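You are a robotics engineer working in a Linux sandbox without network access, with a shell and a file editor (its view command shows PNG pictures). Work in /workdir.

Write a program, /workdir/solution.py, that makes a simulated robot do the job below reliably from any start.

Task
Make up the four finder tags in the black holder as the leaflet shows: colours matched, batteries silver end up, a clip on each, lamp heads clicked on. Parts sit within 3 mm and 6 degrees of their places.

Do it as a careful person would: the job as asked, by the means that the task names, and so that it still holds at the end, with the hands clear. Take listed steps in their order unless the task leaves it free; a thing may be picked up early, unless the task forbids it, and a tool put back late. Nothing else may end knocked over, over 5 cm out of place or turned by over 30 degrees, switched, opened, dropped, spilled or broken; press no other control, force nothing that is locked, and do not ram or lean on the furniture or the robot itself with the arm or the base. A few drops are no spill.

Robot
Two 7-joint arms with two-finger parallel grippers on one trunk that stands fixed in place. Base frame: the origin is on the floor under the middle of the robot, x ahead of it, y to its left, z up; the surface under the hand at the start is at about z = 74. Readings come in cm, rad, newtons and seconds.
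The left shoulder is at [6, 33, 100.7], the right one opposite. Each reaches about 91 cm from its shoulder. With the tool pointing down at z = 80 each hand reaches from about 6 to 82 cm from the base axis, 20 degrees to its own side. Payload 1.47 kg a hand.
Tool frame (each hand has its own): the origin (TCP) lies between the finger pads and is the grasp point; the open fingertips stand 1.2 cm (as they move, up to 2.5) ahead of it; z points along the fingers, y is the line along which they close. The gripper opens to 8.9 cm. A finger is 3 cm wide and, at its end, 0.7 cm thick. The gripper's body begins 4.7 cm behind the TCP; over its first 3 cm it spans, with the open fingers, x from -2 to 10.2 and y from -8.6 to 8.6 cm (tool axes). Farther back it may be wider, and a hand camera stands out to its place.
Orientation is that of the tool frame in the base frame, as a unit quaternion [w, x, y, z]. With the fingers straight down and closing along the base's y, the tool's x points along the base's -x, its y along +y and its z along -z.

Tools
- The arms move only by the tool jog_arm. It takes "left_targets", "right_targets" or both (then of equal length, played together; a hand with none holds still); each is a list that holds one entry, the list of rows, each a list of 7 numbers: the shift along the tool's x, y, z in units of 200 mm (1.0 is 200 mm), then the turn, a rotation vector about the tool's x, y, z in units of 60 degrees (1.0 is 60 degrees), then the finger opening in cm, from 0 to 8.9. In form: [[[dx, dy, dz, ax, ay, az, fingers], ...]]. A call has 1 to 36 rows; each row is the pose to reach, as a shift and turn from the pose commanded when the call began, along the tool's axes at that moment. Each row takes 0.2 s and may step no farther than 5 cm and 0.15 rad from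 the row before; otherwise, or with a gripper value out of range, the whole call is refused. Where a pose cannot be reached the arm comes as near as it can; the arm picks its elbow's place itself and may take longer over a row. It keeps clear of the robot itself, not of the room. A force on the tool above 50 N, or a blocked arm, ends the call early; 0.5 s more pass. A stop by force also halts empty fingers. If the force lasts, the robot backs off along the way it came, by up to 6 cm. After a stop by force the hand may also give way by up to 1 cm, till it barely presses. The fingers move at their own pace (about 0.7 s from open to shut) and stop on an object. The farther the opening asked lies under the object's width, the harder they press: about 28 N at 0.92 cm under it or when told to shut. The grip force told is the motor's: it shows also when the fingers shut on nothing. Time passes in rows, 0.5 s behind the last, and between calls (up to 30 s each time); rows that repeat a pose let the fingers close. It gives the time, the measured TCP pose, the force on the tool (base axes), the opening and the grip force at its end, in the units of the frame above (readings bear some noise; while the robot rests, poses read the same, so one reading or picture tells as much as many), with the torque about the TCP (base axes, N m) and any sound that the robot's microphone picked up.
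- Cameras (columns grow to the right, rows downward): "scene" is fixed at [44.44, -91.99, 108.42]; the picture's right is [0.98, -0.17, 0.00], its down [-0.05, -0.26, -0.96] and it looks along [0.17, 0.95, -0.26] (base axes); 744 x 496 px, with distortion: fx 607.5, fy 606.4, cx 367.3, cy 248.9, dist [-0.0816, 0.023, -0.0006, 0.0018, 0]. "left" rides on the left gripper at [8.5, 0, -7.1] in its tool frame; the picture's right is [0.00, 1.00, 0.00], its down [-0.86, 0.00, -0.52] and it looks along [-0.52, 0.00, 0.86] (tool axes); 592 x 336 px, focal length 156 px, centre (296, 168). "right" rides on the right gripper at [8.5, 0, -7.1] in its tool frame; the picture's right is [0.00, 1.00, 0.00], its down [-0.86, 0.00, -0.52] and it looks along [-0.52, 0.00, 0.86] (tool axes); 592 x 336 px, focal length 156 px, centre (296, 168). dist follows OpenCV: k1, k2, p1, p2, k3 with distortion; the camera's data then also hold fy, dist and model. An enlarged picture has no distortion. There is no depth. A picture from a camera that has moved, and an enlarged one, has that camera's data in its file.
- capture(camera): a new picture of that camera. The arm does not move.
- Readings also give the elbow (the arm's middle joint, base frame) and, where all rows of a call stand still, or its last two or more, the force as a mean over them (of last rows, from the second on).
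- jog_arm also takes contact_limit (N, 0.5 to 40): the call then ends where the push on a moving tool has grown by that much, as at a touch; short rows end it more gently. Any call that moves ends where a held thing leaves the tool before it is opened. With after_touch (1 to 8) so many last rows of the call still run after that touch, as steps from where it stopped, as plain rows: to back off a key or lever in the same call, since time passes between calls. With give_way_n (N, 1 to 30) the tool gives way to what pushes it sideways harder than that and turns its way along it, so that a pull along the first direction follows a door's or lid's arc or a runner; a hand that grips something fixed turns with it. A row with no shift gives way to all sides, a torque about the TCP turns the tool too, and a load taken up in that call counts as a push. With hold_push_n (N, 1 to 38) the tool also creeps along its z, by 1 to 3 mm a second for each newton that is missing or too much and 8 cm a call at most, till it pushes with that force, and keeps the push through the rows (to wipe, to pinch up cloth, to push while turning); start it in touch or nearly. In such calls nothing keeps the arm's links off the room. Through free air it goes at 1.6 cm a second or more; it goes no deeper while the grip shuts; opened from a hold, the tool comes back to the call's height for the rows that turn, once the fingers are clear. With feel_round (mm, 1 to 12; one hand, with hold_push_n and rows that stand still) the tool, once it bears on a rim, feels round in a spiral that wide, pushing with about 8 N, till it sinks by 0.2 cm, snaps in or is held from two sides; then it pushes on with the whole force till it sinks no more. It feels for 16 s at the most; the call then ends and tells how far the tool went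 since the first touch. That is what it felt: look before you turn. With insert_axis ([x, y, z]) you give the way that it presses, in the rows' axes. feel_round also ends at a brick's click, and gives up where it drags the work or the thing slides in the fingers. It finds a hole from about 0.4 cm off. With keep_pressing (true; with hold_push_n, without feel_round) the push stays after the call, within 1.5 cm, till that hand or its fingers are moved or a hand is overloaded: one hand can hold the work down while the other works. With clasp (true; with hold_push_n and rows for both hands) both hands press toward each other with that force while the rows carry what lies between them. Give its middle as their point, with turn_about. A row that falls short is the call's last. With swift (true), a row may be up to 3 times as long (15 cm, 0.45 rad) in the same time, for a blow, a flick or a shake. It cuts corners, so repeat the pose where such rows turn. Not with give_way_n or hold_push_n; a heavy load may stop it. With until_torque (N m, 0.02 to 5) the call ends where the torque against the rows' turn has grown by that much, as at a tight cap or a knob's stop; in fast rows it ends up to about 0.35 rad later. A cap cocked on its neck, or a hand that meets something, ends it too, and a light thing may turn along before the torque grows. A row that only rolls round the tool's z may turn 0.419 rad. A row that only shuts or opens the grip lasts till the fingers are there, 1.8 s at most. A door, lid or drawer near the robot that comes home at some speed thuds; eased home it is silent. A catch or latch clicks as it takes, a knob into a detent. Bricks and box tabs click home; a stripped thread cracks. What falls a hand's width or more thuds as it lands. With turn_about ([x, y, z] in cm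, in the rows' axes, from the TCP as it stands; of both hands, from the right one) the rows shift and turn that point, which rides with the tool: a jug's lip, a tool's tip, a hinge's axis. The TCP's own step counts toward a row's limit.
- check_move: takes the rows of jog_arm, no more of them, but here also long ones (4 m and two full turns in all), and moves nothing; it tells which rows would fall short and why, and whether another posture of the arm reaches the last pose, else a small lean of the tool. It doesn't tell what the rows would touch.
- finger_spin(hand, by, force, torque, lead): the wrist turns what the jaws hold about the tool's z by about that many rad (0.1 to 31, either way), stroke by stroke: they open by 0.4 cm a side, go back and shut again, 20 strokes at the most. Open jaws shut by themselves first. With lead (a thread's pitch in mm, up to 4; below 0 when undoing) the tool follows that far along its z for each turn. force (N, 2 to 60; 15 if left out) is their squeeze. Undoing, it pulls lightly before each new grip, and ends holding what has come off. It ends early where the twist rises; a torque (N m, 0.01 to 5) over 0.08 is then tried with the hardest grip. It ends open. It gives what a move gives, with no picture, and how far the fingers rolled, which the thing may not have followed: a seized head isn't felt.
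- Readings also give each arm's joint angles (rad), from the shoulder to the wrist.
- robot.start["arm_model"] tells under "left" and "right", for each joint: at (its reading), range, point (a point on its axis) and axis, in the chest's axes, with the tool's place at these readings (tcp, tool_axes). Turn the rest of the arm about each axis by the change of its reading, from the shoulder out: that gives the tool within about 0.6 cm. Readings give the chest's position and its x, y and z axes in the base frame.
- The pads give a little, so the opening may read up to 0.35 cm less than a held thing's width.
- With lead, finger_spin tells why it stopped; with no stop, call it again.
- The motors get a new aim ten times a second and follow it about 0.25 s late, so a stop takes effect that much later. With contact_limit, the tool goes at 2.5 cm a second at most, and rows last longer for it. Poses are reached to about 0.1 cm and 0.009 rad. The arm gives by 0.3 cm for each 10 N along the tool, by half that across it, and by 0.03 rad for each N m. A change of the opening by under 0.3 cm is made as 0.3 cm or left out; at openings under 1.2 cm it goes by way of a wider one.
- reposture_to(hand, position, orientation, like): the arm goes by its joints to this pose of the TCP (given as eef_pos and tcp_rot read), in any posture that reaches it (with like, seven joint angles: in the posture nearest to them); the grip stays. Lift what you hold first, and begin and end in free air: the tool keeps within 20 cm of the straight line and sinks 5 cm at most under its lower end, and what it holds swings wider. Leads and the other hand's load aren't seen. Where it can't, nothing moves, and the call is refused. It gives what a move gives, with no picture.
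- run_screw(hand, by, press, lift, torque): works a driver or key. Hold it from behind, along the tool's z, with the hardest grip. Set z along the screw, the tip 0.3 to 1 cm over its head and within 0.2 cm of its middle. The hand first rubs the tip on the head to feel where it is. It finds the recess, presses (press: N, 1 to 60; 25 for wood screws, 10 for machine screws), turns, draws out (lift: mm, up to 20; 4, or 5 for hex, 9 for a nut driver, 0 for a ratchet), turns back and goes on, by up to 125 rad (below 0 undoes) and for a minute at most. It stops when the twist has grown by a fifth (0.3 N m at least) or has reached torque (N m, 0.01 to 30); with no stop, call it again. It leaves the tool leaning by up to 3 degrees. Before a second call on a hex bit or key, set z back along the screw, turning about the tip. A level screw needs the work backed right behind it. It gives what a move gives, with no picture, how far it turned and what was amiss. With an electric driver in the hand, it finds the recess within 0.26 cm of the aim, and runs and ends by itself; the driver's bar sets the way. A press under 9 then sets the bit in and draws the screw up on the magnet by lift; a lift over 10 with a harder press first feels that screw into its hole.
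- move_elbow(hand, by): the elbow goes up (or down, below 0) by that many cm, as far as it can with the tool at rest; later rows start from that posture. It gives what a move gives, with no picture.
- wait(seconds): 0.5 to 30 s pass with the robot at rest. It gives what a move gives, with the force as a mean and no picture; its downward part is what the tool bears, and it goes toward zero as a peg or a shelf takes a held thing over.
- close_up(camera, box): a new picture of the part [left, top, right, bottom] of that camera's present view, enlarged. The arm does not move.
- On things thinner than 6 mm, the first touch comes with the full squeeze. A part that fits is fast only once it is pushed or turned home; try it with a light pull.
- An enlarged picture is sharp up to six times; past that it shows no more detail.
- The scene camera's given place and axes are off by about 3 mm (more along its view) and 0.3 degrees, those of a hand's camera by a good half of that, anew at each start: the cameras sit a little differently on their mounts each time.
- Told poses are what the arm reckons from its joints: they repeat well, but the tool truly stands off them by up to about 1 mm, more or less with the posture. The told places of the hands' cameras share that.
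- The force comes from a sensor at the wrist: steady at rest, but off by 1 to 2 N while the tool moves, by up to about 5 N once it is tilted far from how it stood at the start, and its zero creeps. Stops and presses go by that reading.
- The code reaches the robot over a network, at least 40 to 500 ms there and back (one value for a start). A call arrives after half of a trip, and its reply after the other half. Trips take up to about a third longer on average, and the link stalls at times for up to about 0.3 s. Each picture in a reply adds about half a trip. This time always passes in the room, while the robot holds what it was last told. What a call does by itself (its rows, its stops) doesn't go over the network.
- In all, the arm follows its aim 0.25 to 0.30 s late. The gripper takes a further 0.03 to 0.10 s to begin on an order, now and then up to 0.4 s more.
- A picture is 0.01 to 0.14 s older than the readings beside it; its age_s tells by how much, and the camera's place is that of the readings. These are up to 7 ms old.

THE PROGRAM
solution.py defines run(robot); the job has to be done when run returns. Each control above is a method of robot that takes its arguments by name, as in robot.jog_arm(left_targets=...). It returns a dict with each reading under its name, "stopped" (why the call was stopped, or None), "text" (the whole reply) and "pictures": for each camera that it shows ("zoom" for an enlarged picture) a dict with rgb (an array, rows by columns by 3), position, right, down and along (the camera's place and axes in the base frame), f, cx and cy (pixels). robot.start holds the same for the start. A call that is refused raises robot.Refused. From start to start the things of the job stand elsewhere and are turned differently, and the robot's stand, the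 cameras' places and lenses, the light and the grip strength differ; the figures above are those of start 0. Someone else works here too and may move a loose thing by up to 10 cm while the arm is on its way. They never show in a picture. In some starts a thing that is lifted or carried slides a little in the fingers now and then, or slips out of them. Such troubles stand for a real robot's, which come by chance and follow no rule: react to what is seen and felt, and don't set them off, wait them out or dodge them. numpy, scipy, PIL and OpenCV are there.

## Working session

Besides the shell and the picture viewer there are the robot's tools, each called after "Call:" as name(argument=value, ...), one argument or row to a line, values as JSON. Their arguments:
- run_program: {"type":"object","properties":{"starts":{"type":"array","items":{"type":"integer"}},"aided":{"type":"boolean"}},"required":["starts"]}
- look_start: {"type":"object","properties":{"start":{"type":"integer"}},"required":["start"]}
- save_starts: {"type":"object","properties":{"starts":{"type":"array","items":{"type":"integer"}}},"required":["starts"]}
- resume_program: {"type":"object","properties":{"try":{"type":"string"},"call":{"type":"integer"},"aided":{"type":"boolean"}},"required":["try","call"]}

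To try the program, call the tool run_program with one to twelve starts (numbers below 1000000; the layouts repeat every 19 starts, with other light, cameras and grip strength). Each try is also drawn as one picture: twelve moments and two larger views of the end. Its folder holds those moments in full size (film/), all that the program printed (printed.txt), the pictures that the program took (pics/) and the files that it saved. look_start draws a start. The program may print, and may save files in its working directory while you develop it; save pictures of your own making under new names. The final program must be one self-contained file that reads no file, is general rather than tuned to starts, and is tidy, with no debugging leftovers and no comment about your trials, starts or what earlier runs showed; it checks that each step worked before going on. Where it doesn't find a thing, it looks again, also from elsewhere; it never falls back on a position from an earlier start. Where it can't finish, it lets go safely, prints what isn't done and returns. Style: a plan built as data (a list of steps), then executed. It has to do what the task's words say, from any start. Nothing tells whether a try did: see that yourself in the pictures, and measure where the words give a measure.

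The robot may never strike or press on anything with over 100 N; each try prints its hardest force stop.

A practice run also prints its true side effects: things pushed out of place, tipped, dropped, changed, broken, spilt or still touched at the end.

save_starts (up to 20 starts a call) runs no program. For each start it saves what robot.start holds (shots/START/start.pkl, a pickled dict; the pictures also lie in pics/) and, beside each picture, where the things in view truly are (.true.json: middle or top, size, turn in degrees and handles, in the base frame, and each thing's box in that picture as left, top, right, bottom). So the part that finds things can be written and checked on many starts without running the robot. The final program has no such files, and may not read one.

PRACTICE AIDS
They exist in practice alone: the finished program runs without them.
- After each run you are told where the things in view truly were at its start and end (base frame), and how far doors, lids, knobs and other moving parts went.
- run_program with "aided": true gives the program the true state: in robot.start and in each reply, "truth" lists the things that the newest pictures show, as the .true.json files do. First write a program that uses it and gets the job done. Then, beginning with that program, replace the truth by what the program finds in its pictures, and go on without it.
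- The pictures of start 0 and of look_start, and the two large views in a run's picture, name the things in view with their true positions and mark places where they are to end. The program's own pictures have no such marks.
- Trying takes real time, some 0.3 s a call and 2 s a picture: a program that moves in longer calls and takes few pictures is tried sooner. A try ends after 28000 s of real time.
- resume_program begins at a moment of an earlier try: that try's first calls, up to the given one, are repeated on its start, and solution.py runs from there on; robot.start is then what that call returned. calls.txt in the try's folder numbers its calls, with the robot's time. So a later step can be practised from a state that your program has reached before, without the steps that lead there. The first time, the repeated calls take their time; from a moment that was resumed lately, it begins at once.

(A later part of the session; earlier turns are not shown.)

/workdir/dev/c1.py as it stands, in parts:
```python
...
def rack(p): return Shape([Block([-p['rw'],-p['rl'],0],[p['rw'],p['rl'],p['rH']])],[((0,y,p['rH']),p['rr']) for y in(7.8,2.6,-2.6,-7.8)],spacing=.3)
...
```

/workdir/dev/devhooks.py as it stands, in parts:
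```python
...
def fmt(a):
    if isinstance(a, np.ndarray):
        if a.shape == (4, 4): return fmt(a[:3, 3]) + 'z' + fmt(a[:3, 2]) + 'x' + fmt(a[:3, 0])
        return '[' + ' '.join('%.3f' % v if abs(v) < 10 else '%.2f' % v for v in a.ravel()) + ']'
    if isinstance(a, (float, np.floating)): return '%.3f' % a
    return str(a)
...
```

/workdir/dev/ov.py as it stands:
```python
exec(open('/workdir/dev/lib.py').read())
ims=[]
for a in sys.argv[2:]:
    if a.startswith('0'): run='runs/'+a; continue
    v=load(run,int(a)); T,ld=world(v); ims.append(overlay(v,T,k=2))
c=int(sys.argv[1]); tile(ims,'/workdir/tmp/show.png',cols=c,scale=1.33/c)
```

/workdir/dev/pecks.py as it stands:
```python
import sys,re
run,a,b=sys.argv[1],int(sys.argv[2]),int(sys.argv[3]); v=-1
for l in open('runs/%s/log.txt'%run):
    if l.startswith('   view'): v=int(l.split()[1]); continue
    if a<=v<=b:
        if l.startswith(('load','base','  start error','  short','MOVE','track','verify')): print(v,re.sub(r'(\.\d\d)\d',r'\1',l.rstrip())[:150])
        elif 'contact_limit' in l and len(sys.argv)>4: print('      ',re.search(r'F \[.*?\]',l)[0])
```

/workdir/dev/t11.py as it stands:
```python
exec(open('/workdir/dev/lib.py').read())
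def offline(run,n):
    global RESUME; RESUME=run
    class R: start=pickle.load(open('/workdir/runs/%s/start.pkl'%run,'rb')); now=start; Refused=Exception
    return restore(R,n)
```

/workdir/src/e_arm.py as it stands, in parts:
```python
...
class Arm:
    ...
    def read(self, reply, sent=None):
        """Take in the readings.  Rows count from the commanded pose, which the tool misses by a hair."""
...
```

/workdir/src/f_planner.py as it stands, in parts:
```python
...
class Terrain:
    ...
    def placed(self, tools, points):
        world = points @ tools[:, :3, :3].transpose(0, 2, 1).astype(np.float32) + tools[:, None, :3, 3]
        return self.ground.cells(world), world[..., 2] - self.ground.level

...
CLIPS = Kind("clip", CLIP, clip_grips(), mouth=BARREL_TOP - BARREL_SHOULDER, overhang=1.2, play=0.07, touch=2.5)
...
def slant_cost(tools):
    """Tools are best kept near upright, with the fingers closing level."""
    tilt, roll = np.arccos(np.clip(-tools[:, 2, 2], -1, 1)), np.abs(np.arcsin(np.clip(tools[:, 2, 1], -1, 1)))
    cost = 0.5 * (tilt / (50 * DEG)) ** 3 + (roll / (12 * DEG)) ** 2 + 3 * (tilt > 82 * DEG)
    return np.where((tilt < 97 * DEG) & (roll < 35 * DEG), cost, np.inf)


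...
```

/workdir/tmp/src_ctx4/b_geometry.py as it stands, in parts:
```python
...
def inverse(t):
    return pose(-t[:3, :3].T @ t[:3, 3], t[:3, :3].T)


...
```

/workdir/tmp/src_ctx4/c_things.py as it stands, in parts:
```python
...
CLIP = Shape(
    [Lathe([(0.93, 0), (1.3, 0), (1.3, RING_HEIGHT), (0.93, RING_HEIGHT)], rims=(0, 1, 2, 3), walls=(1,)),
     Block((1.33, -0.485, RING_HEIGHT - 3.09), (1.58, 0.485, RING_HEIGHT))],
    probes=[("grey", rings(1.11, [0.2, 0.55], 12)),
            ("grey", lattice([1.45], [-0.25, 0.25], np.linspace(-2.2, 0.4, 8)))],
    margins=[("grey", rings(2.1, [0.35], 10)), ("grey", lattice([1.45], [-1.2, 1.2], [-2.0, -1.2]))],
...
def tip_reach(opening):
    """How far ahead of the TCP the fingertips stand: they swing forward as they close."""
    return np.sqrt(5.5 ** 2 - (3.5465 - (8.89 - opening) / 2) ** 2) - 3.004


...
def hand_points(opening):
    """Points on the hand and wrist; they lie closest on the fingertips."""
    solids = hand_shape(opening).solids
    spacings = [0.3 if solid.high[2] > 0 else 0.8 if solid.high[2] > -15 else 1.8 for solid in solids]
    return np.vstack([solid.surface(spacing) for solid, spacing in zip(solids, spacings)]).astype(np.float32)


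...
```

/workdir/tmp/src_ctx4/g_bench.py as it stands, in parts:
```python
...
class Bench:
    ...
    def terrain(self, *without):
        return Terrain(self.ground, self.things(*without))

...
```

Call:
run_program(
  starts=[32,33,34,35,22,23,24,27,31,28,30,36],
  aided=true,
)

```text
start 32: the program ran to its end; ended at 1005 s after 573 calls; force stops 0; side effects: none; picture: runs/020_start32/film.png
truly, at the start (base frame, cm): tag barrel middle [46.8, 45.6, 77.2], turned -162.0 degrees; battery middle [51.1, 28.3, 76.7], turned -90.0 degrees; parcel clip middle [35.6, 24.0, 74.4], turned 35.0 degrees; tag barrel middle [64.0, 29.1, 77.2], turned -164.0 degrees; battery middle [51.1, 23.1, 76.7], turned -90.0 degrees; parcel clip middle [58.2, 27.3, 74.4], turned 61.0 degrees; tag barrel middle [54.1, 38.6, 77.2], turned 95.0 degrees; battery middle [51.1, 17.9, 76.7], turned -90.0 degrees; parcel clip middle [41.9, -0.1, 74.4], turned -7.0 degrees; tag barrel middle [42.9, 17.2, 77.2], turned -76.0 degrees; battery middle [51.1, 12.7, 76.7], turned -90.0 degrees; parcel clip middle [54.6, 6.4, 74.4], turned 170.0 degrees; lamp head middle [56.2, -10.4, 75.3], turned -136.0 degrees; lamp head middle [48.5, 5.5, 75.3], turned -173.0 degrees; lamp head middle [49.7, -19.8, 75.3], turned 160.0 degrees; lamp head middle [39.6, -12.2, 75.3], turned 160.0 degrees
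truly, at the end (base frame, cm): tag barrel middle [62.1, 15.4, 77.8], turned -162.0 degrees; parcel clip middle [62.0, -3.2, 78.7], turned -90.0 degrees; tag barrel middle [62.1, 9.2, 77.8], turned -161.0 degrees; parcel clip middle [62.0, 9.2, 78.7], turned -91.0 degrees; tag barrel middle [62.1, 3.0, 77.8], turned 96.0 degrees; parcel clip middle [62.0, 3.0, 78.7], turned -88.0 degrees; tag barrel middle [62.1, -3.2, 77.8], turned -78.0 degrees; parcel clip middle [61.9, 15.4, 78.7], turned -90.0 degrees; lamp head middle [62.1, 15.4, 82.6], turned -83.0 degrees; lamp head middle [62.1, 9.2, 82.5], turned 150.0 degrees; lamp head middle [62.1, 3.0, 82.5], turned 170.0 degrees; lamp head middle [62.1, -3.2, 82.5], turned 149.0 degrees; white plug middle [38.6, 53.0, 74.5], turned -180.0 degrees; green plug middle [42.7, 43.6, 74.5], turned -180.0 degrees; yellow plug middle [46.8, 57.7, 74.6], turned -180.0 degrees; purple plug middle [50.9, 45.9, 74.5], turned -180.0 degrees
the red lamp head has been moved; trying again
All four tags are made up.

start 33: the program ran to its end; ended at 944 s after 568 calls; force stops 0; side effects: none; picture: runs/020_start33/film.png
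truly, at the start (base frame, cm): tag barrel middle [37.0, -5.4, 77.2], turned 113.0 degrees; battery middle [46.1, 8.3, 76.7], turned -90.0 degrees; parcel clip middle [40.1, -32.2, 74.4], turned -106.0 degrees; tag barrel middle [52.0, 13.0, 77.2], turned 6.0 degrees; battery middle [46.1, 3.1, 76.7], turned -90.0 degrees; parcel clip middle [56.6, 5.2, 74.4], turned 56.0 degrees; tag barrel middle [46.3, 16.3, 77.2], turned -117.0 degrees; battery middle [46.1, -2.1, 76.7], turned -90.0 degrees; parcel clip middle [42.6, -13.6, 74.4], turned 18.0 degrees; tag barrel middle [37.3, 4.1, 77.2], turned -171.0 degrees; battery middle [46.1, -7.3, 76.7], turned -90.0 degrees; parcel clip middle [31.9, -37.7, 74.4], turned 10.0 degrees; lamp head middle [49.8, -7.1, 75.3], turned 79.0 degrees; lamp head middle [36.2, -15.3, 75.3], turned -32.0 degrees; lamp head middle [37.6, -26.8, 75.3], turned -173.0 degrees; lamp head middle [49.2, -14.3, 75.3], turned -72.0 degrees
truly, at the end (base frame, cm): tag barrel middle [57.1, -4.7, 77.8], turned 113.0 degrees; parcel clip middle [57.0, -17.1, 78.7], turned -90.0 degrees; tag barrel middle [57.1, -10.9, 77.8], turned 5.0 degrees; parcel clip middle [57.0, -4.7, 78.7], turned -89.0 degrees; tag barrel middle [57.2, -17.1, 77.8], turned -112.0 degrees; parcel clip middle [57.0, -10.9, 78.7], turned -91.0 degrees; tag barrel middle [57.1, -23.3, 77.8], turned -169.0 degrees; parcel clip middle [57.0, -23.3, 78.7], turned -89.0 degrees; lamp head middle [57.1, -4.7, 82.5], turned 106.0 degrees; lamp head middle [57.1, -10.9, 82.5], turned -60.0 degrees; lamp head middle [57.1, -17.1, 82.5], turned -166.0 degrees; lamp head middle [57.1, -23.3, 82.5], turned -79.0 degrees; tag leaflet middle [77.2, -3.4, 87.3], turned -101.0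 degrees; white plug middle [33.6, 33.0, 74.5], turned -180.0 degrees; yellow plug middle [41.8, 37.7, 74.6], turned -180.0 degrees; red plug middle [50.0, 36.8, 74.6], turned -180.0 degrees
All four tags are made up.

start 34: the program ran to its end; ended at 774 s after 514 calls; force stops 0; side effects: none; picture: runs/020_start34/film.png
truly, at the start (base frame, cm): tag barrel middle [40.8, -8.2, 77.2], turned 69.0 degrees; battery middle [46.1, 8.3, 76.7], turned -90.0 degrees; parcel clip middle [32.8, -28.1, 74.4], turned 147.0 degrees; tag barrel middle [38.8, 11.0, 77.2], turned 180.0 degrees; battery middle [46.1, 3.1, 76.7], turned -90.0 degrees; parcel clip middle [54.3, -33.8, 74.4], turned -109.0 degrees; tag barrel middle [45.2, 18.7, 77.2], turned -167.0 degrees; battery middle [46.1, -2.1, 76.7], turned -90.0 degrees; parcel clip middle [39.7, -40.7, 74.4], turned 3.0 degrees; tag barrel middle [65.0, 11.1, 77.2], turned -40.0 degrees; battery middle [46.1, -7.3, 76.7], turned -90.0 degrees; parcel clip middle [34.5, -21.2, 74.4], turned 75.0 degrees; lamp head middle [32.6, -34.4, 75.3], turned 8.0 degrees; lamp head middle [51.5, -17.0, 75.3], turned -17.0 degrees; lamp head middle [34.5, -13.3, 75.3], turned 175.0 degrees; lamp head middle [42.3, -15.3, 75.3], turned -91.0 degrees
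truly, at the end (base frame, cm): tag barrel middle [57.1, -4.7, 77.8], turned 68.0 degrees; parcel clip middle [57.0, -17.1, 78.7], turned -90.0 degrees; tag barrel middle [57.1, -10.9, 77.8], turned 178.0 degrees; parcel clip middle [57.0, -10.9, 78.7], turned -92.0 degrees; tag barrel middle [57.1, -17.1, 77.8], turned 163.0 degrees; parcel clip middle [56.9, -23.4, 78.7], turned -88.0 degrees; tag barrel middle [57.1, -23.3, 77.8], turned -85.0 degrees; parcel clip middle [57.0, -4.7, 78.7], turned -90.0 degrees; lamp head middle [57.1, -4.7, 82.5], turned 121.0 degrees; lamp head middle [57.1, -10.9, 82.5], turned -153.0 degrees; lamp head middle [57.1, -17.1, 82.5], turned -165.0 degrees; lamp head middle [57.1, -23.4, 82.6], turned -180.0 degrees; steel roller middle [50.8, -60.0, 76.4], turned 0.0 degrees; brake roller middle [56.5, -60.0, 76.4], turned 0.0 degrees; green plug middle [37.7, 23.6, 74.5], turned -180.0 degrees
the clip does not lie as it did; trying again
All four tags are made up.

start 35: the program ran to its end; ended at 513 s after 351 calls; force stops 0; side effects: none; picture: runs/020_start35/film.png
truly, at the start (base frame, cm): tag barrel middle [38.5, 14.0, 77.2], turned 71.0 degrees; battery middle [46.1, 23.3, 76.7], turned -90.0 degrees; parcel clip middle [42.5, 19.4, 74.4], turned 3.0 degrees; tag barrel middle [54.3, 25.5, 77.2], turned 119.0 degrees; battery middle [46.1, 18.1, 76.7], turned -90.0 degrees; parcel clip middle [39.1, -16.8, 74.4], turned -60.0 degrees; tag barrel middle [49.1, 10.4, 77.2], turned -81.0 degrees; battery middle [46.1, 12.9, 76.7], turned -90.0 degrees; parcel clip middle [36.1, -7.8, 74.4], turned -61.0 degrees; tag barrel middle [49.6, 3.3, 77.2], turned -10.0 degrees; battery middle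 [46.1, 7.7, 76.7], turned -90.0 degrees; parcel clip middle [32.0, -23.5, 74.4], turned -83.0 degrees; lamp head middle [50.9, 18.2, 75.3], turned 29.0 degrees; lamp head middle [61.1, -22.2, 75.3], turned -60.0 degrees; lamp head middle [55.0, -18.4, 75.3], turned 103.0 degrees; lamp head middle [40.0, 3.7, 75.3], turned -100.0 degrees
truly, at the end (base frame, cm): tag barrel middle [57.1, 10.4, 77.8], turned 72.0 degrees; battery middle [57.1, -8.3, 79.6], turned -83.0 degrees; parcel clip middle [42.5, 19.4, 74.4], turned 3.0 degrees; tag barrel middle [57.1, 4.2, 77.8], turned 119.0 degrees; battery middle [57.1, -2.1, 79.6], turned -91.0 degrees; parcel clip middle [57.0, 4.2, 78.7], turned -91.0 degrees; tag barrel middle [57.1, -2.0, 77.8], turned -59.0 degrees; battery middle [57.2, 4.1, 79.6], turned -96.0 degrees; parcel clip middle [57.0, 10.4, 78.7], turned -88.0 degrees; tag barrel middle [57.1, -8.3, 77.8], turned -8.0 degrees; battery middle [57.1, 10.4, 79.6], turned -98.0 degrees; parcel clip middle [57.0, -2.0, 78.7], turned -90.0 degrees; lamp head middle [50.9, 18.2, 75.3], turned 29.0 degrees; lamp head middle [61.1, -22.2, 75.3], turned -60.0 degrees; lamp head middle [55.0, -18.4, 75.3], turned 103.0 degrees; lamp head middle [40.0, 3.7, 75.3], turned -100.0 degrees
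there is no way to take a clip for the blue tag; trying again
there is no way to take a clip for the blue tag; trying again
there is no way to take a clip for the blue tag; trying again
there is no way to take a clip for the blue tag; trying again
there is no way to take a clip for the blue tag
Not done: lamp head of the red tag, lamp head of the yellow tag, lamp head of the green tag, clip of the blue tag, lamp head of the blue tag
cut by the dev guard

start 22: the program ran to its end; ended at 1116 s after 548 calls; force stops 0; side effects: none; picture: runs/020_start22/film.png
truly, at the start (base frame, cm): tag barrel middle [35.2, 11.3, 77.2], turned 30.0 degrees; battery middle [46.1, 8.3, 76.7], turned -90.0 degrees; parcel clip middle [63.1, -36.9, 74.4], turned -89.0 degrees; tag barrel middle [48.0, -15.4, 77.2], turned 164.0 degrees; battery middle [46.1, 3.1, 76.7], turned -90.0 degrees; parcel clip middle [49.0, -35.7, 74.6], turned -49.0 degrees; tag barrel middle [44.8, -10.6, 77.2], turned 37.0 degrees; battery middle [46.1, -2.1, 76.7], turned -90.0 degrees; parcel clip middle [33.5, -13.1, 74.4], turned -2.0 degrees; tag barrel middle [35.2, -4.8, 77.2], turned -169.0 degrees; battery middle [46.1, -7.3, 76.7], turned -90.0 degrees; parcel clip middle [62.0, -29.5, 74.4], turned 63.0 degrees; lamp head middle [34.5, -30.9, 75.3], turned 0.0 degrees; lamp head middle [35.3, -39.3, 75.3], turned 127.0 degrees; lamp head middle [37.9, -20.7, 75.3], turned 114.0 degrees; lamp head middle [43.4, -40.2, 75.3], turned 81.0 degrees
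truly, at the end (base frame, cm): tag barrel middle [57.1, -4.7, 77.8], turned 38.0 degrees; parcel clip middle [57.0, -17.1, 78.7], turned -90.0 degrees; tag barrel middle [57.1, -10.9, 77.8], turned 156.0 degrees; parcel clip middle [56.9, -23.3, 78.7], turned -89.0 degrees; tag barrel middle [57.1, -17.1, 77.8], turned 82.0 degrees; tag barrel middle [57.1, -23.3, 77.8], turned 162.0 degrees; lamp head middle [57.1, -4.7, 82.5], turned 120.0 degrees; lamp head middle [57.1, -10.9, 82.5], turned -150.0 degrees; lamp head middle [57.1, -17.1, 82.5], turned -75.0 degrees; lamp head middle [57.1, -23.3, 82.5], turned -115.0 degrees; tag leaflet middle [79.9, -13.1, 87.3], turned -84.0 degrees; white plug middle [33.6, 33.0, 74.5], turned -180.0 degrees; yellow plug middle [41.8, 37.7, 74.6], turned -180.0 degrees; red plug middle [50.0, 36.8, 74.6], turned -180.0 degrees; green plug middle [37.7, 23.6, 74.5], turned -180.0 degrees
All four tags are made up.

start 23: the program ran to its end; ended at 793 s after 548 calls; force stops 0; side effects: none; picture: runs/020_start23/film.png
truly, at the start (base frame, cm): tag barrel middle [65.6, 17.2, 77.2], turned 119.0 degrees; battery middle [51.1, 18.3, 76.7], turned -90.0 degrees; parcel clip middle [56.8, 12.4, 74.4], turned 82.0 degrees; tag barrel middle [44.9, -6.7, 77.2], turned 152.0 degrees; battery middle [51.1, 13.1, 76.7], turned -90.0 degrees; parcel clip middle [69.0, -19.3, 74.4], turned -43.0 degrees; tag barrel middle [47.5, -13.3, 77.2], turned -163.0 degrees; battery middle [51.1, 7.9, 76.7], turned -90.0 degrees; parcel clip middle [50.4, -3.5, 74.4], turned 21.0 degrees; tag barrel middle [43.9, 1.2, 77.2], turned -12.0 degrees; battery middle [51.1, 2.7, 76.7], turned -90.0 degrees;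 parcel clip middle [65.3, -26.7, 74.4], turned -89.0 degrees; lamp head middle [38.8, -13.0, 75.3], turned -89.0 degrees; lamp head middle [40.6, -26.0, 75.3], turned 161.0 degrees; lamp head middle [47.1, -26.4, 75.3], turned -112.0 degrees; lamp head middle [46.4, -19.4, 75.3], turned -133.0 degrees
truly, at the end (base frame, cm): tag barrel middle [62.1, 5.3, 77.8], turned 120.0 degrees; battery middle [62.1, -13.4, 79.6], turned -108.0 degrees; parcel clip middle [61.9, 5.3, 78.7], turned -89.0 degrees; tag barrel middle [62.1, -0.9, 77.8], turned 158.0 degrees; battery middle [62.1, -7.1, 79.6], turned -75.0 degrees; parcel clip middle [62.0, -7.1, 78.7], turned -91.0 degrees; tag barrel middle [62.1, -7.1, 77.8], turned -162.0 degrees; battery middle [62.1, -0.9, 79.6], turned -84.0 degrees; parcel clip middle [61.9, -1.0, 78.7], turned -89.0 degrees; tag barrel middle [62.1, -13.3, 77.8], turned -12.0 degrees; parcel clip middle [62.0, -13.3, 78.7], turned -89.0 degrees; lamp head middle [62.1, 5.3, 82.5], turned 151.0 degrees; lamp head middle [62.1, -0.9, 82.5], turned -149.0 degrees; lamp head middle [62.1, -7.1, 82.5], turned 165.0 degrees; lamp head middle [62.1, -13.3, 82.5], turned -23.0 degrees; white plug middle [38.6, 43.0, 74.5], turned -180.0 degrees
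All four tags are made up.

start 24: the program ran to its end; ended at 830 s after 506 calls; force stops 0; side effects: none; picture: runs/020_start24/film.png
truly, at the start (base frame, cm): tag barrel middle [40.4, 12.1, 77.2], turned 89.0 degrees; battery middle [46.1, 23.3, 76.7], turned -90.0 degrees; parcel clip middle [43.3, 1.4, 74.4], turned 109.0 degrees; tag barrel middle [35.0, 23.1, 77.2], turned -152.0 degrees; battery middle [46.1, 18.1, 76.7], turned -90.0 degrees; parcel clip middle [36.0, 16.2, 74.4], turned -70.0 degrees; tag barrel middle [38.4, -4.9, 77.2], turned -129.0 degrees; battery middle [46.1, 12.9, 76.7], turned -90.0 degrees; parcel clip middle [59.7, -18.0, 74.4], turned -168.0 degrees; tag barrel middle [32.0, -4.4, 77.2], turned 1.0 degrees; battery middle [46.1, 7.7, 76.7], turned -90.0 degrees; parcel clip middle [32.0, -22.2, 74.4], turned -167.0 degrees; lamp head middle [55.1, -23.8, 75.3], turned -102.0 degrees; lamp head middle [40.0, -25.4, 75.3], turned 125.0 degrees; lamp head middle [34.3, -14.0, 75.3], turned -16.0 degrees; lamp head middle [39.2, -20.0, 75.3], turned -130.0 degrees
truly, at the end (base frame, cm): tag barrel middle [57.1, 10.3, 77.8], turned 83.0 degrees; parcel clip middle [56.9, 10.2, 78.7], turned -92.0 degrees; tag barrel middle [57.1, 4.1, 77.8], turned -153.0 degrees; parcel clip middle [57.0, -2.1, 78.7], turned -90.0 degrees; tag barrel middle [57.1, -2.1, 77.8], turned -128.0 degrees; parcel clip middle [57.0, 4.1, 78.7], turned -90.0 degrees; tag barrel middle [57.1, -8.3, 77.8], turned 5.0 degrees; parcel clip middle [56.9, -8.3, 78.7], turned -91.0 degrees; lamp head middle [57.1, 10.2, 82.6], turned -169.0 degrees; lamp head middle [57.1, 4.1, 82.5], turned 149.0 degrees; lamp head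 middle [57.1, -2.1, 82.5], turned -73.0 degrees; lamp head middle [57.1, -8.3, 82.5], turned -165.0 degrees; white plug middle [33.6, 48.0, 74.5], turned -180.0 degrees; yellow plug middle [41.8, 52.7, 74.6], turned -180.0 degrees; green plug middle [37.7, 38.6, 74.5], turned -180.0 degrees; red plug middle [50.0, 51.8, 74.6], turned -180.0 degrees
the red lamp head has been moved; trying again
All four tags are made up.

start 27: the program ran to its end; ended at 899 s after 527 calls; force stops 0; side effects: none; picture: runs/020_start27/film.png
truly, at the start (base frame, cm): tag barrel middle [65.5, 23.0, 77.2], turned -23.0 degrees; battery middle [51.1, 18.3, 76.7], turned -90.0 degrees; parcel clip middle [61.1, 16.3, 74.4], turned 153.0 degrees; tag barrel middle [48.8, -5.4, 77.2], turned 175.0 degrees; battery middle [51.1, 13.1, 76.7], turned -90.0 degrees; parcel clip middle [41.7, -20.8, 74.4], turned 136.0 degrees; tag barrel middle [56.2, 8.7, 77.2], turned -77.0 degrees; battery middle [51.1, 7.9, 76.7], turned -90.0 degrees; parcel clip middle [41.6, 2.7, 74.4], turned 177.0 degrees; tag barrel middle [40.7, 12.0, 77.2], turned -153.0 degrees; battery middle [51.1, 2.7, 76.7], turned -90.0 degrees; parcel clip middle [51.8, -32.2, 74.4], turned -40.0 degrees; lamp head middle [57.5, -16.0, 75.3], turned 49.0 degrees; lamp head middle [58.3, -32.6, 75.3], turned 98.0 degrees; lamp head middle [42.9, -30.6, 75.3], turned 129.0 degrees; lamp head middle [64.2, -29.6, 75.3], turned -53.0 degrees
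truly, at the end (base frame, cm): tag barrel middle [62.1, 5.3, 77.8], turned -21.0 degrees; parcel clip middle [61.9, 5.2, 78.7], turned -90.0 degrees; tag barrel middle [62.1, -0.9, 77.8], turned 161.0 degrees; parcel clip middle [62.0, -7.1, 78.7], turned -90.0 degrees; tag barrel middle [62.1, -7.1, 77.8], turned -77.0 degrees; parcel clip middle [62.0, -0.9, 78.7], turned -91.0 degrees; tag barrel middle [62.1, -13.3, 77.8], turned 172.0 degrees; parcel clip middle [62.0, -13.3, 78.7], turned -90.0 degrees; lamp head middle [62.1, 5.2, 82.6], turned 65.0 degrees; lamp head middle [62.1, -0.9, 82.5], turned 151.0 degrees; lamp head middle [62.1, -7.1, 82.5], turned -75.0 degrees; lamp head middle [62.1, -13.3, 82.5], turned -118.0 degrees; white plug middle [38.6, 43.0, 74.5], turned -180.0 degrees; yellow plug middle [46.8, 47.7, 74.6], turned -180.0 degrees; green plug middle [42.7, 33.6, 74.5], turned -180.0 degrees; red plug middle [55.0, 46.8, 74.6], turned -180.0 degrees
All four tags are made up.

start 31: the program ran to its end; ended at 1271 s after 662 calls; force stops 0; side effects: none; picture: runs/020_start31/film.png
truly, at the start (base frame, cm): tag barrel middle [42.1, 25.8, 77.2], turned 83.0 degrees; battery middle [46.1, 13.3, 76.7], turned -90.0 degrees; parcel clip middle [49.8, -9.5, 74.4], turned -109.0 degrees; tag barrel middle [41.5, -5.3, 77.2], turned -7.0 degrees; battery middle [46.1, 8.1, 76.7], turned -90.0 degrees; parcel clip middle [39.2, -33.8, 74.4], turned -88.0 degrees; tag barrel middle [50.3, -14.7, 77.2], turned 122.0 degrees; battery middle [46.1, 2.9, 76.7], turned -90.0 degrees; parcel clip middle [51.7, -28.0, 74.4], turned 143.0 degrees; tag barrel middle [41.7, 20.3, 77.2], turned 59.0 degrees; battery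 middle [46.1, -2.3, 76.7], turned -90.0 degrees; parcel clip middle [58.2, -29.6, 74.4], turned -5.0 degrees; lamp head middle [34.3, -19.6, 75.3], turned -129.0 degrees; lamp head middle [33.6, -25.9, 75.3], turned 93.0 degrees; lamp head middle [34.0, 0.7, 75.3], turned -40.0 degrees; lamp head middle [39.7, -13.5, 75.3], turned 154.0 degrees
truly, at the end (base frame, cm): tag barrel middle [57.1, 0.4, 77.8], turned 101.0 degrees; battery middle [57.1, -18.3, 79.6], turned -64.0 degrees; parcel clip middle [56.9, 0.4, 78.7], turned -88.0 degrees; tag barrel middle [57.1, -5.9, 77.8], turned -8.0 degrees; parcel clip middle [57.0, -18.2, 78.7], turned -90.0 degrees; tag barrel middle [57.2, -12.0, 77.8], turned 123.0 degrees; battery middle [57.1, 0.4, 79.6], turned -83.0 degrees; parcel clip middle [57.0, -12.0, 78.7], turned -90.0 degrees; tag barrel middle [57.1, -18.2, 77.8], turned 75.0 degrees; parcel clip middle [57.0, -5.8, 78.7], turned -91.0 degrees; lamp head middle [57.1, 0.4, 82.5], turned 64.0 degrees; lamp head middle [57.1, -5.9, 82.5], turned -135.0 degrees; lamp head middle [57.1, -12.0, 82.6], turned -149.0 degrees; lamp head middle [57.1, -18.2, 82.5], turned -163.0 degrees; white plug middle [33.6, 38.0, 74.5], turned -180.0 degrees; yellow plug middle [41.8, 42.7, 74.6], turned -180.0 degrees
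the left arm was stopped: stopped in row 17 (left hand): the held thing left the tool; the commanded; trying again
the red lamp head has been moved; trying again
All four tags are made up.

start 28: the program ran to its end; ended at 899 s after 571 calls; force stops 0; side effects: none; picture: runs/020_start28/film.png
truly, at the start (base frame, cm): tag barrel middle [49.7, 4.5, 77.2], turned 86.0 degrees; battery middle [51.1, 23.3, 76.7], turned -90.0 degrees; parcel clip middle [56.2, 13.4, 74.4], turned 102.0 degrees; tag barrel middle [67.8, 18.0, 77.2], turned -160.0 degrees; battery middle [51.1, 18.1, 76.7], turned -90.0 degrees; parcel clip middle [57.8, -11.0, 74.4], turned 24.0 degrees; tag barrel middle [43.9, -9.8, 77.2], turned -88.0 degrees; battery middle [51.1, 12.9, 76.7], turned -90.0 degrees; parcel clip middle [39.6, -1.9, 74.4], turned -46.0 degrees; tag barrel middle [54.8, 32.3, 77.2], turned -29.0 degrees; battery middle [51.1, 7.7, 76.7], turned -90.0 degrees; parcel clip middle [59.0, 8.1, 75.8], turned -42.0 degrees; lamp head middle [42.7, -16.4, 75.3], turned -163.0 degrees; lamp head middle [62.2, -20.2, 75.3], turned -121.0 degrees; lamp head middle [42.9, 11.2, 75.3], turned -158.0 degrees; lamp head middle [55.1, 0.4, 75.3], turned -100.0 degrees
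truly, at the end (base frame, cm): tag barrel middle [62.1, 10.3, 77.8], turned -157.0 degrees; battery middle [62.1, -8.3, 79.6], turned -76.0 degrees; parcel clip middle [61.9, 4.2, 78.7], turned -89.0 degrees; tag barrel middle [62.1, 4.2, 77.8], turned -161.0 degrees; parcel clip middle [61.9, -8.2, 78.7], turned -90.0 degrees; tag barrel middle [62.1, -2.0, 77.8], turned -88.0 degrees; parcel clip middle [62.0, 10.3, 78.7], turned -90.0 degrees; tag barrel middle [62.1, -8.2, 77.8], turned -33.0 degrees; parcel clip middle [62.0, -2.0, 78.7], turned -90.0 degrees; lamp head middle [62.1, 10.3, 82.5], turned 106.0 degrees; lamp head middle [62.1, 4.2, 82.5], turned 165.0 degrees; lamp head middle [62.1, -2.0, 82.5], turned -175.0 degrees; lamp head middle [62.1, -8.2, 82.5], turned 150.0 degrees; white plug middle [38.6, 48.0, 74.5], turned -180.0 degrees; yellow plug middle [46.8, 52.7, 74.6], turned -180.0 degrees; green plug middle [42.7, 38.6, 74.5], turned -180.0 degrees
the right arm was stopped: stopped in row 5 (right hand): the held thing left the tool; the commande; trying again
All four tags are made up.

start 30: the program ran to its end; ended at 975 s after 562 calls; force stops 0; side effects: none; picture: runs/020_start30/film.png
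truly, at the start (base frame, cm): tag barrel middle [39.1, 19.5, 77.2], turned -77.0 degrees; battery middle [46.1, 18.3, 76.7], turned -90.0 degrees; parcel clip middle [53.9, -11.8, 75.8], turned -73.0 degrees; tag barrel middle [31.9, -5.8, 77.2], turned -112.0 degrees; battery middle [46.1, 13.1, 76.7], turned -90.0 degrees; parcel clip middle [35.8, -21.4, 74.4], turned 46.0 degrees; tag barrel middle [43.7, 25.1, 77.2], turned -95.0 degrees; battery middle [46.1, 7.9, 76.7], turned -90.0 degrees; parcel clip middle [51.3, 7.4, 74.4], turned -175.0 degrees; tag barrel middle [34.3, 0.6, 77.2], turned 15.0 degrees; battery middle [46.1, 2.7, 76.7], turned -90.0 degrees; parcel clip middle [63.1, -29.9, 74.4], turned -69.0 degrees; lamp head middle [46.2, -31.0, 75.3], turned 65.0 degrees; lamp head middle [41.3, 5.8, 75.3], turned 137.0 degrees; lamp head middle [49.6, -24.4, 75.3], turned -90.0 degrees; lamp head middle [46.1, -4.5, 75.3], turned 170.0 degrees
truly, at the end (base frame, cm): tag barrel middle [57.1, 5.3, 77.8], turned -79.0 degrees; battery middle [57.1, -13.3, 79.6], turned -98.0 degrees; parcel clip middle [56.9, -13.3, 78.7], turned -90.0 degrees; tag barrel middle [57.0, -0.9, 77.8], turned -114.0 degrees; battery middle [57.1, -7.0, 79.6], turned -103.0 degrees; parcel clip middle [57.0, 5.4, 78.7], turned -89.0 degrees; tag barrel middle [57.1, -7.1, 77.8], turned -94.0 degrees; battery middle [57.1, 5.3, 79.6], turned -110.0 degrees; parcel clip middle [56.9, -7.0, 78.7], turned -92.0 degrees; tag barrel middle [57.1, -13.3, 77.8], turned 35.0 degrees; battery middle [57.0, -0.9, 79.6], turned -78.0 degrees; parcel clip middle [56.8, -0.9, 78.7], turned -91.0 degrees; lamp head middle [57.1, 5.3, 82.5], turned 136.0 degrees; lamp head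 middle [57.0, -0.9, 82.6], turned 108.0 degrees; lamp head middle [57.1, -7.1, 82.5], turned 154.0 degrees; lamp head middle [57.1, -13.3, 82.5], turned -65.0 degrees
there is no way to take a clip for the blue tag; trying again
All four tags are made up.

start 36: the program ran to its end; ended at 1010 s after 682 calls; force stops 0; side effects: none; picture: runs/020_start36/film.png
truly, at the start (base frame, cm): tag barrel middle [47.5, -13.3, 77.2], turned -178.0 degrees; battery middle [46.1, 8.3, 76.7], turned -90.0 degrees; parcel clip middle [38.3, -36.8, 74.4], turned 94.0 degrees; tag barrel middle [55.5, 14.1, 77.2], turned -121.0 degrees; battery middle [46.1, 3.1, 76.7], turned -90.0 degrees; parcel clip middle [47.7, -39.1, 74.6], turned -162.0 degrees; tag barrel middle [37.1, -5.6, 77.2], turned -87.0 degrees; battery middle [46.1, -2.1, 76.7], turned -90.0 degrees; parcel clip middle [50.7, -9.3, 75.2], turned -34.0 degrees; tag barrel middle [48.1, -17.6, 77.2], turned 41.0 degrees; battery middle [46.1, -7.3, 76.7], turned -90.0 degrees; parcel clip middle [37.6, -14.4, 74.4], turned -31.0 degrees; lamp head middle [33.4, -31.8, 75.3], turned -43.0 degrees; lamp head middle [31.3, -40.6, 75.3], turned -44.0 degrees; lamp head middle [35.6, 4.7, 75.3], turned 124.0 degrees; lamp head middle [41.6, -25.6, 75.3], turned 51.0 degrees
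truly, at the end (base frame, cm): tag barrel middle [57.1, -4.6, 77.8], turned -173.0 degrees; parcel clip middle [56.9, -17.1, 78.7], turned -91.0 degrees; tag barrel middle [57.1, -10.8, 77.8], turned -119.0 degrees; battery middle [57.0, -17.0, 79.6], turned -90.0 degrees; parcel clip middle [57.0, -10.8, 78.7], turned -89.0 degrees; tag barrel middle [57.0, -17.1, 77.8], turned -89.0 degrees; battery middle [57.2, -4.7, 79.6], turned -93.0 degrees; parcel clip middle [57.0, -23.2, 78.7], turned -91.0 degrees; tag barrel middle [57.1, -23.2, 77.8], turned 37.0 degrees; battery middle [57.1, -10.8, 79.6], turned -90.0 degrees; parcel clip middle [57.0, -4.6, 78.7], turned -89.0 degrees; lamp head middle [57.1, -4.6, 82.5], turned 117.0 degrees; lamp head middle [57.1, -10.8, 82.5], turned 155.0 degrees; lamp head middle [57.1, -17.1, 82.6], turned -74.0 degrees; lamp head middle [57.1, -23.2, 82.6], turned -104.0 degrees; tag leaflet middle [78.8, -7.1, 87.3], turned -74.0 degrees
All four tags are made up.
```

```bash
cd /workdir; python dev/brief.py 020_start35 020_start30 020_start34| grep -v ' fit [0-4]\.\|base.*barrel 0.9\|load \|peck [2-4]$' | cut -c1-150; grep 'inspect\|not easy' runs/020_start35/log.txt | tail -12 | cut -c1-150; ls runs/020_start35/v*.pkl | tail -1
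```

```text
== 020_start35
   v104 peck 5
   v118 #329   not easy None [0]
   v118 #329   not easy None [0]
   v118 #329 TROUBLE there is no way to take a clip for the blue tag
   v120 #335   not easy None [0]
   v122 #339   not easy None [0]
   v124 #343   not easy None [0]
   v126 #347   not easy None [0]
   v126 #347 HOPELESS there is no way to take a clip for the blue tag
   v126 #352 real seconds 746.898 cpu 89.132
== 020_start30
      fell short; swing
   v101 #272   not easy None [0, 5.4]
   v101 #272   not easy None [0, 5.4]
   v101 #272   not easy None [0, 5.4]
   v103 #278   not easy None [5.2, 0]
M v103 #278 green clip r aside 6.30 lean -45 spin 0
   v121 peck 5
   v122 peck 6
   v123 #352   not easy None [0]
   v123 #352 TROUBLE there is no way to take a clip for the blue tag
   v146 #417   not easy 6.879 [1.2]
   v146 #417   not easy 15.149 [2.2]
   v155 #447   not easy 6.879 [1.2]
M v155 #447 yellow yellow lamp head r aside 1.71 lean 90 spin 0
   v170 #486   not easy 16.709 [2.2]
M v170 #486 green green lamp head r aside 2.75 lean 90 spin 0
   v187 verify green lamp head 0.46 [-0.01 -0.04 0.11]
   v192 #562 real seconds 1185.808 cpu 149.155
== 020_start34
      fell short; swing
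   v110 #294   not easy 5.551 [3.4]
   v110 #294   not easy 5.551 [3.4]
   v112 #303   not easy 5.084 [2.9]
M v112 #303 blue clip r fit 5.08 lean 0 spin 0
   v114 #307 TROUBLE the clip does not lie as it did
   v125 verify battery 0.69 [-0.13 -0.14 0.32]
   v137 #376   not easy None [2.1]
   v153 base blue barrel 0.87 15.15 [-0.02 0.00 0.00] [0.23 0.17]
   v154 #442   not easy None [4.0]
M v154 #442 yellow yellow lamp head l aside 5.56 lean 110 spin 0
   v168 base yellow barrel 0.89 12.95 [0.10 0.03 -0.00] [1.79 0.37]
   v176 #514 real seconds 1065.027 cpu 125.830
inspect clip 0.803 [39.61 -16.38 74.85]z[0.587 0.338 0.736]x[-0.633 -0.374 0.677]
inspect clip 0.826 [32.59 -23.36 74.87]z[0.673 0.081 0.735]x[-0.729 -0.095 0.678]
  not easy None [0]
  not easy None [0]
inspect clip 0.861 [42.48 20.12 74.83]z[-0.033 0.674 0.738]x[0.026 -0.737 0.675]
  not easy None [0]
inspect clip 0.858 [42.48 20.11 74.83]z[-0.031 0.675 0.737]x[0.027 -0.737 0.675]
  not easy None [0]
inspect clip 0.857 [42.50 20.12 74.83]z[-0.031 0.674 0.738]x[0.026 -0.738 0.675]
  not easy None [0]
inspect clip 0.867 [42.48 20.12 74.83]z[-0.034 0.674 0.738]x[0.025 -0.737 0.675]
  not easy None [0]
runs/020_start35/v126.pkl
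```

```bash
cd /workdir; python dev/ov.py 3 020_start35 119 120 020_start30 122 124 125 020_start34 112 113 114 115 116
```

```text
(no output)
```

View /workdir/tmp/show.png

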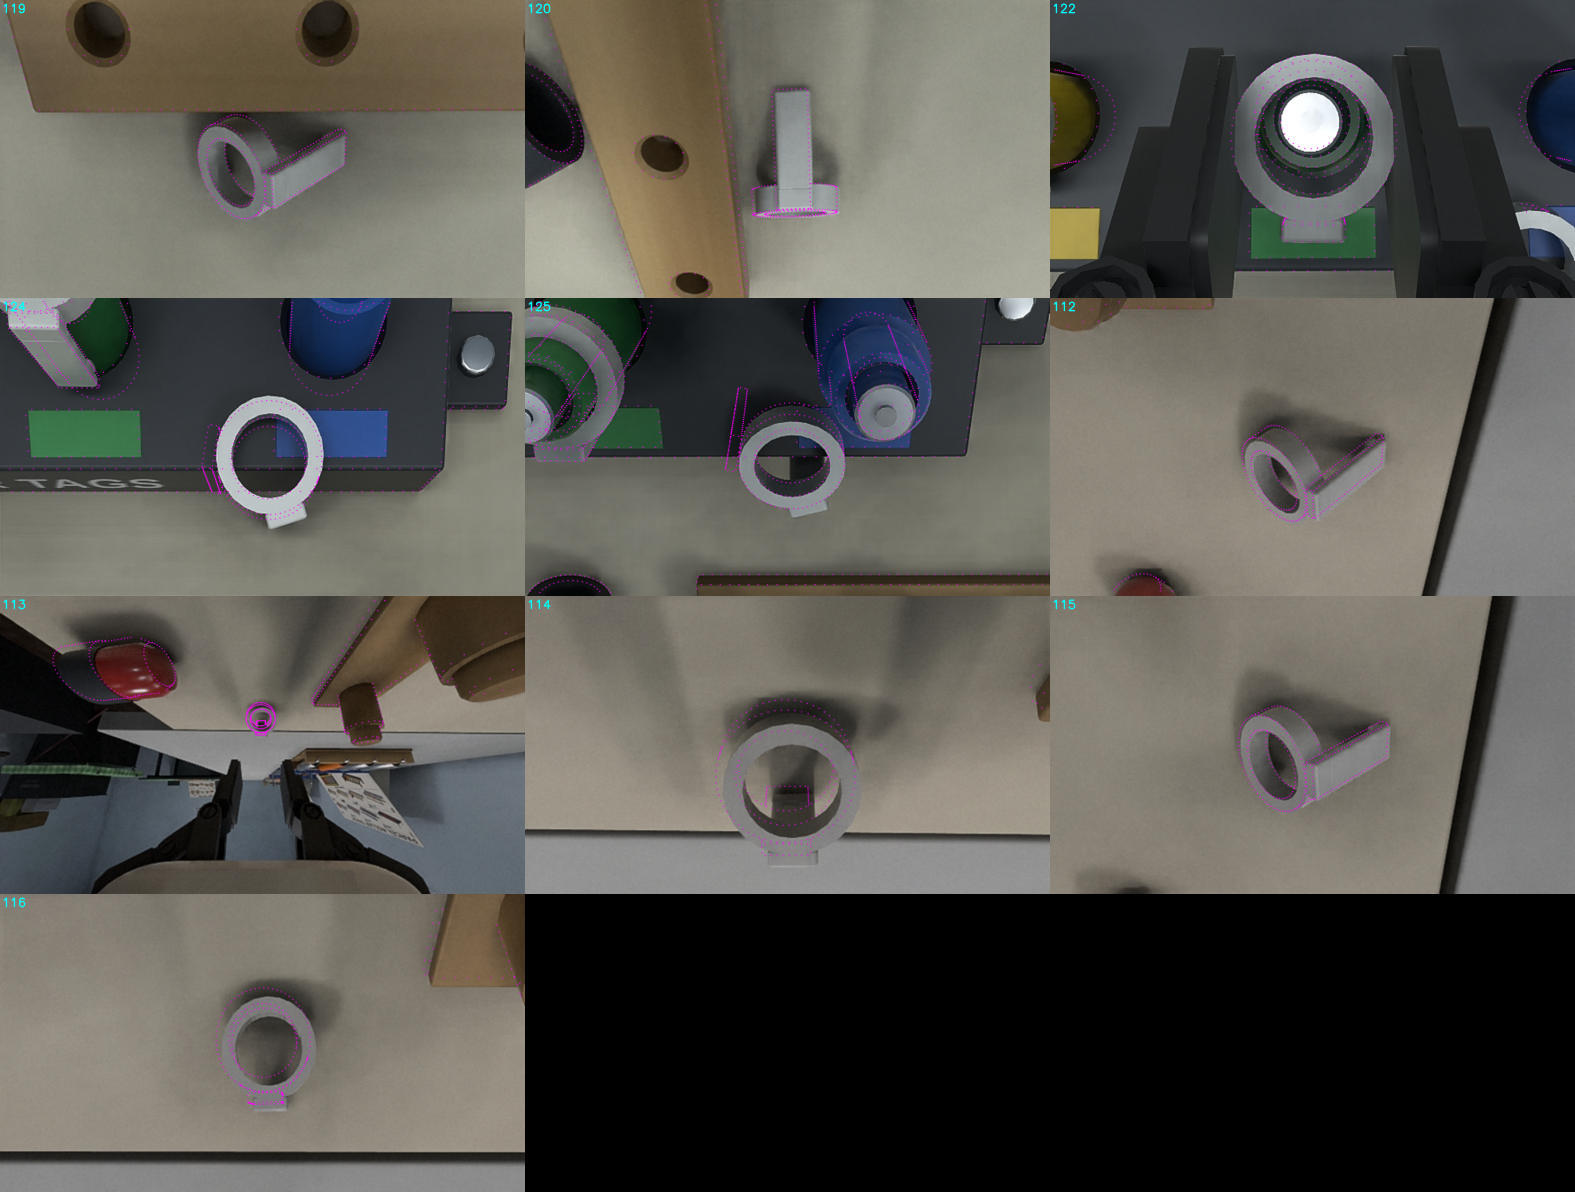

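```bash
cd /workdir; python dev/pecks.py 020_start34 110 118 | cut -c1-170; grep -n 'inspect clip\|MOVE blue clip' runs/020_start34/log.txt runs/020_start30/log.txt | cut -c1-190
```

```text
110 verify clip 0.87 [-0.07 -0.03 -0.10] 0.16
112 MOVE blue clip right fit 5.08 [39.59 -38.76 77.17]z[0.03 -0.67 -0.73]x[-0.02 0.73 -0.67] lean 0.00 0.90 spin 0.00
114 track clip 0.25 227.01 [0.06 0.07 -0.05] 2.50
116 MOVE blue clip right fit 4.36 [39.39 -39.85 77.02]z[0.17 -0.02 -0.98]x[0.14 0.98 0.00] lean 42.00 0.90 spin 15.00
118 track clip 0.76 200.34 [0.03 -0.05 0.04] 0.68
runs/020_start34/log.txt:345:inspect clip 0.887 [33.84 -21.07 74.77]z[-0.657 0.169 0.735]x[0.710 -0.189 0.678]
runs/020_start34/log.txt:403:inspect clip 0.823 [54.98 -34.04 74.84]z[0.646 -0.219 0.731]x[-0.692 0.238 0.682]
runs/020_start34/log.txt:445:inspect clip 0.781 [32.52 -28.77 74.90]z[-0.370 -0.568 0.735]x[0.397 0.619 0.678]
runs/020_start34/log.txt:493:inspect clip 0.826 [39.66 -40.02 74.77]z[-0.034 0.678 0.734]x[0.027 -0.734 0.679]
runs/020_start34/log.txt:495:MOVE blue clip right fit 5.084 [39.59 -38.76 77.17]z[0.034 -0.678 -0.734]x[-0.027 0.734 -0.679] lean 0.000 0.900 spin 0.000
runs/020_start34/log.txt:508:inspect clip 0.826 [39.73 -40.13 74.91]z[-0.034 0.679 0.733]x[0.032 -0.733 0.680]
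runs/020_start34/log.txt:509:MOVE blue clip right fit 4.360 [39.39 -39.85 77.02]z[0.178 -0.023 -0.984]x[0.146 0.989 0.003] lean 42.000 0.900 spin 15.000
runs/020_start30/log.txt:346:inspect clip 0.898 [35.18 -20.98 74.76]z[-0.483 0.475 0.736]x[0.523 -0.518 0.677]
runs/020_start30/log.txt:403:inspect clip 0.893 [63.53 -29.78 74.78]z[0.639 0.237 0.732]x[-0.685 -0.257 0.681]
runs/020_start30/log.txt:457:inspect clip 0.849 [51.20 6.636 74.76]z[0.061 -0.674 0.736]x[-0.063 0.733 0.677]
runs/020_start30/log.txt:485:inspect clip 0.858 [35.10 9.519 74.78]z[0.344 -0.586 0.733]x[-0.369 0.633 0.680]
runs/020_start30/log.txt:579:inspect clip 0.829 [53.82 -11.76 76.54]z[-0.168 0.002 0.986]x[-0.940 -0.300 -0.160]
runs/020_start30/log.txt:580:MOVE blue clip left fit 4.120 [53.38 -11.75 79.12]z[0.168 -0.002 -0.986]x[0.985 0.043 0.168] lean 0.000 0.900 spin 15.000
```

```bash
cd /workdir; cat > tmp/a.py <<'E'
exec(open('/workdir/dev/t11.py').read())
j=offline('020_start35',122)
p=[p for p in j.parts if p.shape is CLIP and not p.tag][0]; T=j.terrain(p)
print(fmt(p.at),fmt(j.rack.at),j.ground.level)
G=[g for g in CLIPS.grips if g.width==.97]; print(len(G),len(CLIPS.grips))
R=[]
for g in G:
    t=p.at@inverse(g.part); s=slant_cost(t[None])[0]; tips=t[2,3]+t[2,2]*tip_reach(g.width)-1.6*abs(t[2,0])-j.ground.level
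    if s<8 and tips>-.1:
        c,h=T.placed(t[None],hand_points(1.4)); R.append((round(s,1),round(tips,2),round(g.cost,1),round(float((h-T.layers[0][c]).min()),2),fmt(t)))
for r in sorted(R,key=lambda r:-r[3])[:12]: print(r)
E
python tmp/a.py
```

```text
[42.48 20.12 74.83]z[-0.033 0.674 0.738]x[0.026 -0.737 0.675] [46.21 15.56 74.03]z[0.000 0.000 1.000]x[1.000 -0.000 -0.000] 74.01000856390361
742 4818
(np.float64(0.0), np.float64(0.69), np.float64(4.4), -0.07, '[42.56 17.75 77.46]z[0.015 -0.215 -0.976]x[-0.039 0.976 -0.216]')
(np.float64(0.0), np.float64(0.69), np.float64(4.4), -0.07, '[42.56 17.75 77.46]z[0.015 -0.215 -0.976]x[0.039 -0.976 0.216]')
(np.float64(1.0), np.float64(0.44), np.float64(4.4), -0.31, '[42.60 16.89 77.02]z[-0.034 0.887 -0.461]x[-0.025 0.460 0.887]')
(np.float64(0.0), np.float64(0.41), np.float64(4.6), -0.35, '[42.57 17.38 77.19]z[0.015 -0.215 -0.976]x[-0.039 0.976 -0.216]')
(np.float64(0.0), np.float64(0.52), np.float64(4.2), -0.35, '[42.58 17.19 77.08]z[0.005 0.045 -0.999]x[-0.042 0.998 0.044]')
(np.float64(0.0), np.float64(0.52), np.float64(4.2), -0.35, '[42.58 17.19 77.08]z[0.005 0.045 -0.999]x[0.042 -0.998 -0.044]')
(np.float64(0.0), np.float64(0.41), np.float64(4.6), -0.35, '[42.57 17.38 77.19]z[0.015 -0.215 -0.976]x[0.039 -0.976 0.216]')
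(np.float64(0.0), np.float64(0.34), np.float64(4.0), -0.41, '[42.56 17.67 77.12]z[0.015 -0.215 -0.976]x[-0.039 0.976 -0.216]')
(np.float64(0.0), np.float64(0.34), np.float64(4.0), -0.41, '[42.56 17.67 77.12]z[0.015 -0.215 -0.976]x[0.039 -0.976 0.216]')
(np.float64(0.0), np.float64(0.2), np.float64(4.4), -0.51, '[42.59 16.94 77.06]z[-0.006 0.301 -0.953]x[-0.042 0.953 0.301]')
(np.float64(0.0), np.float64(0.2), np.float64(4.3), -0.51, '[42.59 16.94 77.06]z[-0.006 0.301 -0.953]x[0.042 -0.953 -0.301]')
(np.float64(1.0), np.float64(0.18), np.float64(4.1), -0.58, '[42.60 16.75 76.75]z[-0.034 0.887 -0.461]x[-0.025 0.460 0.887]')
```

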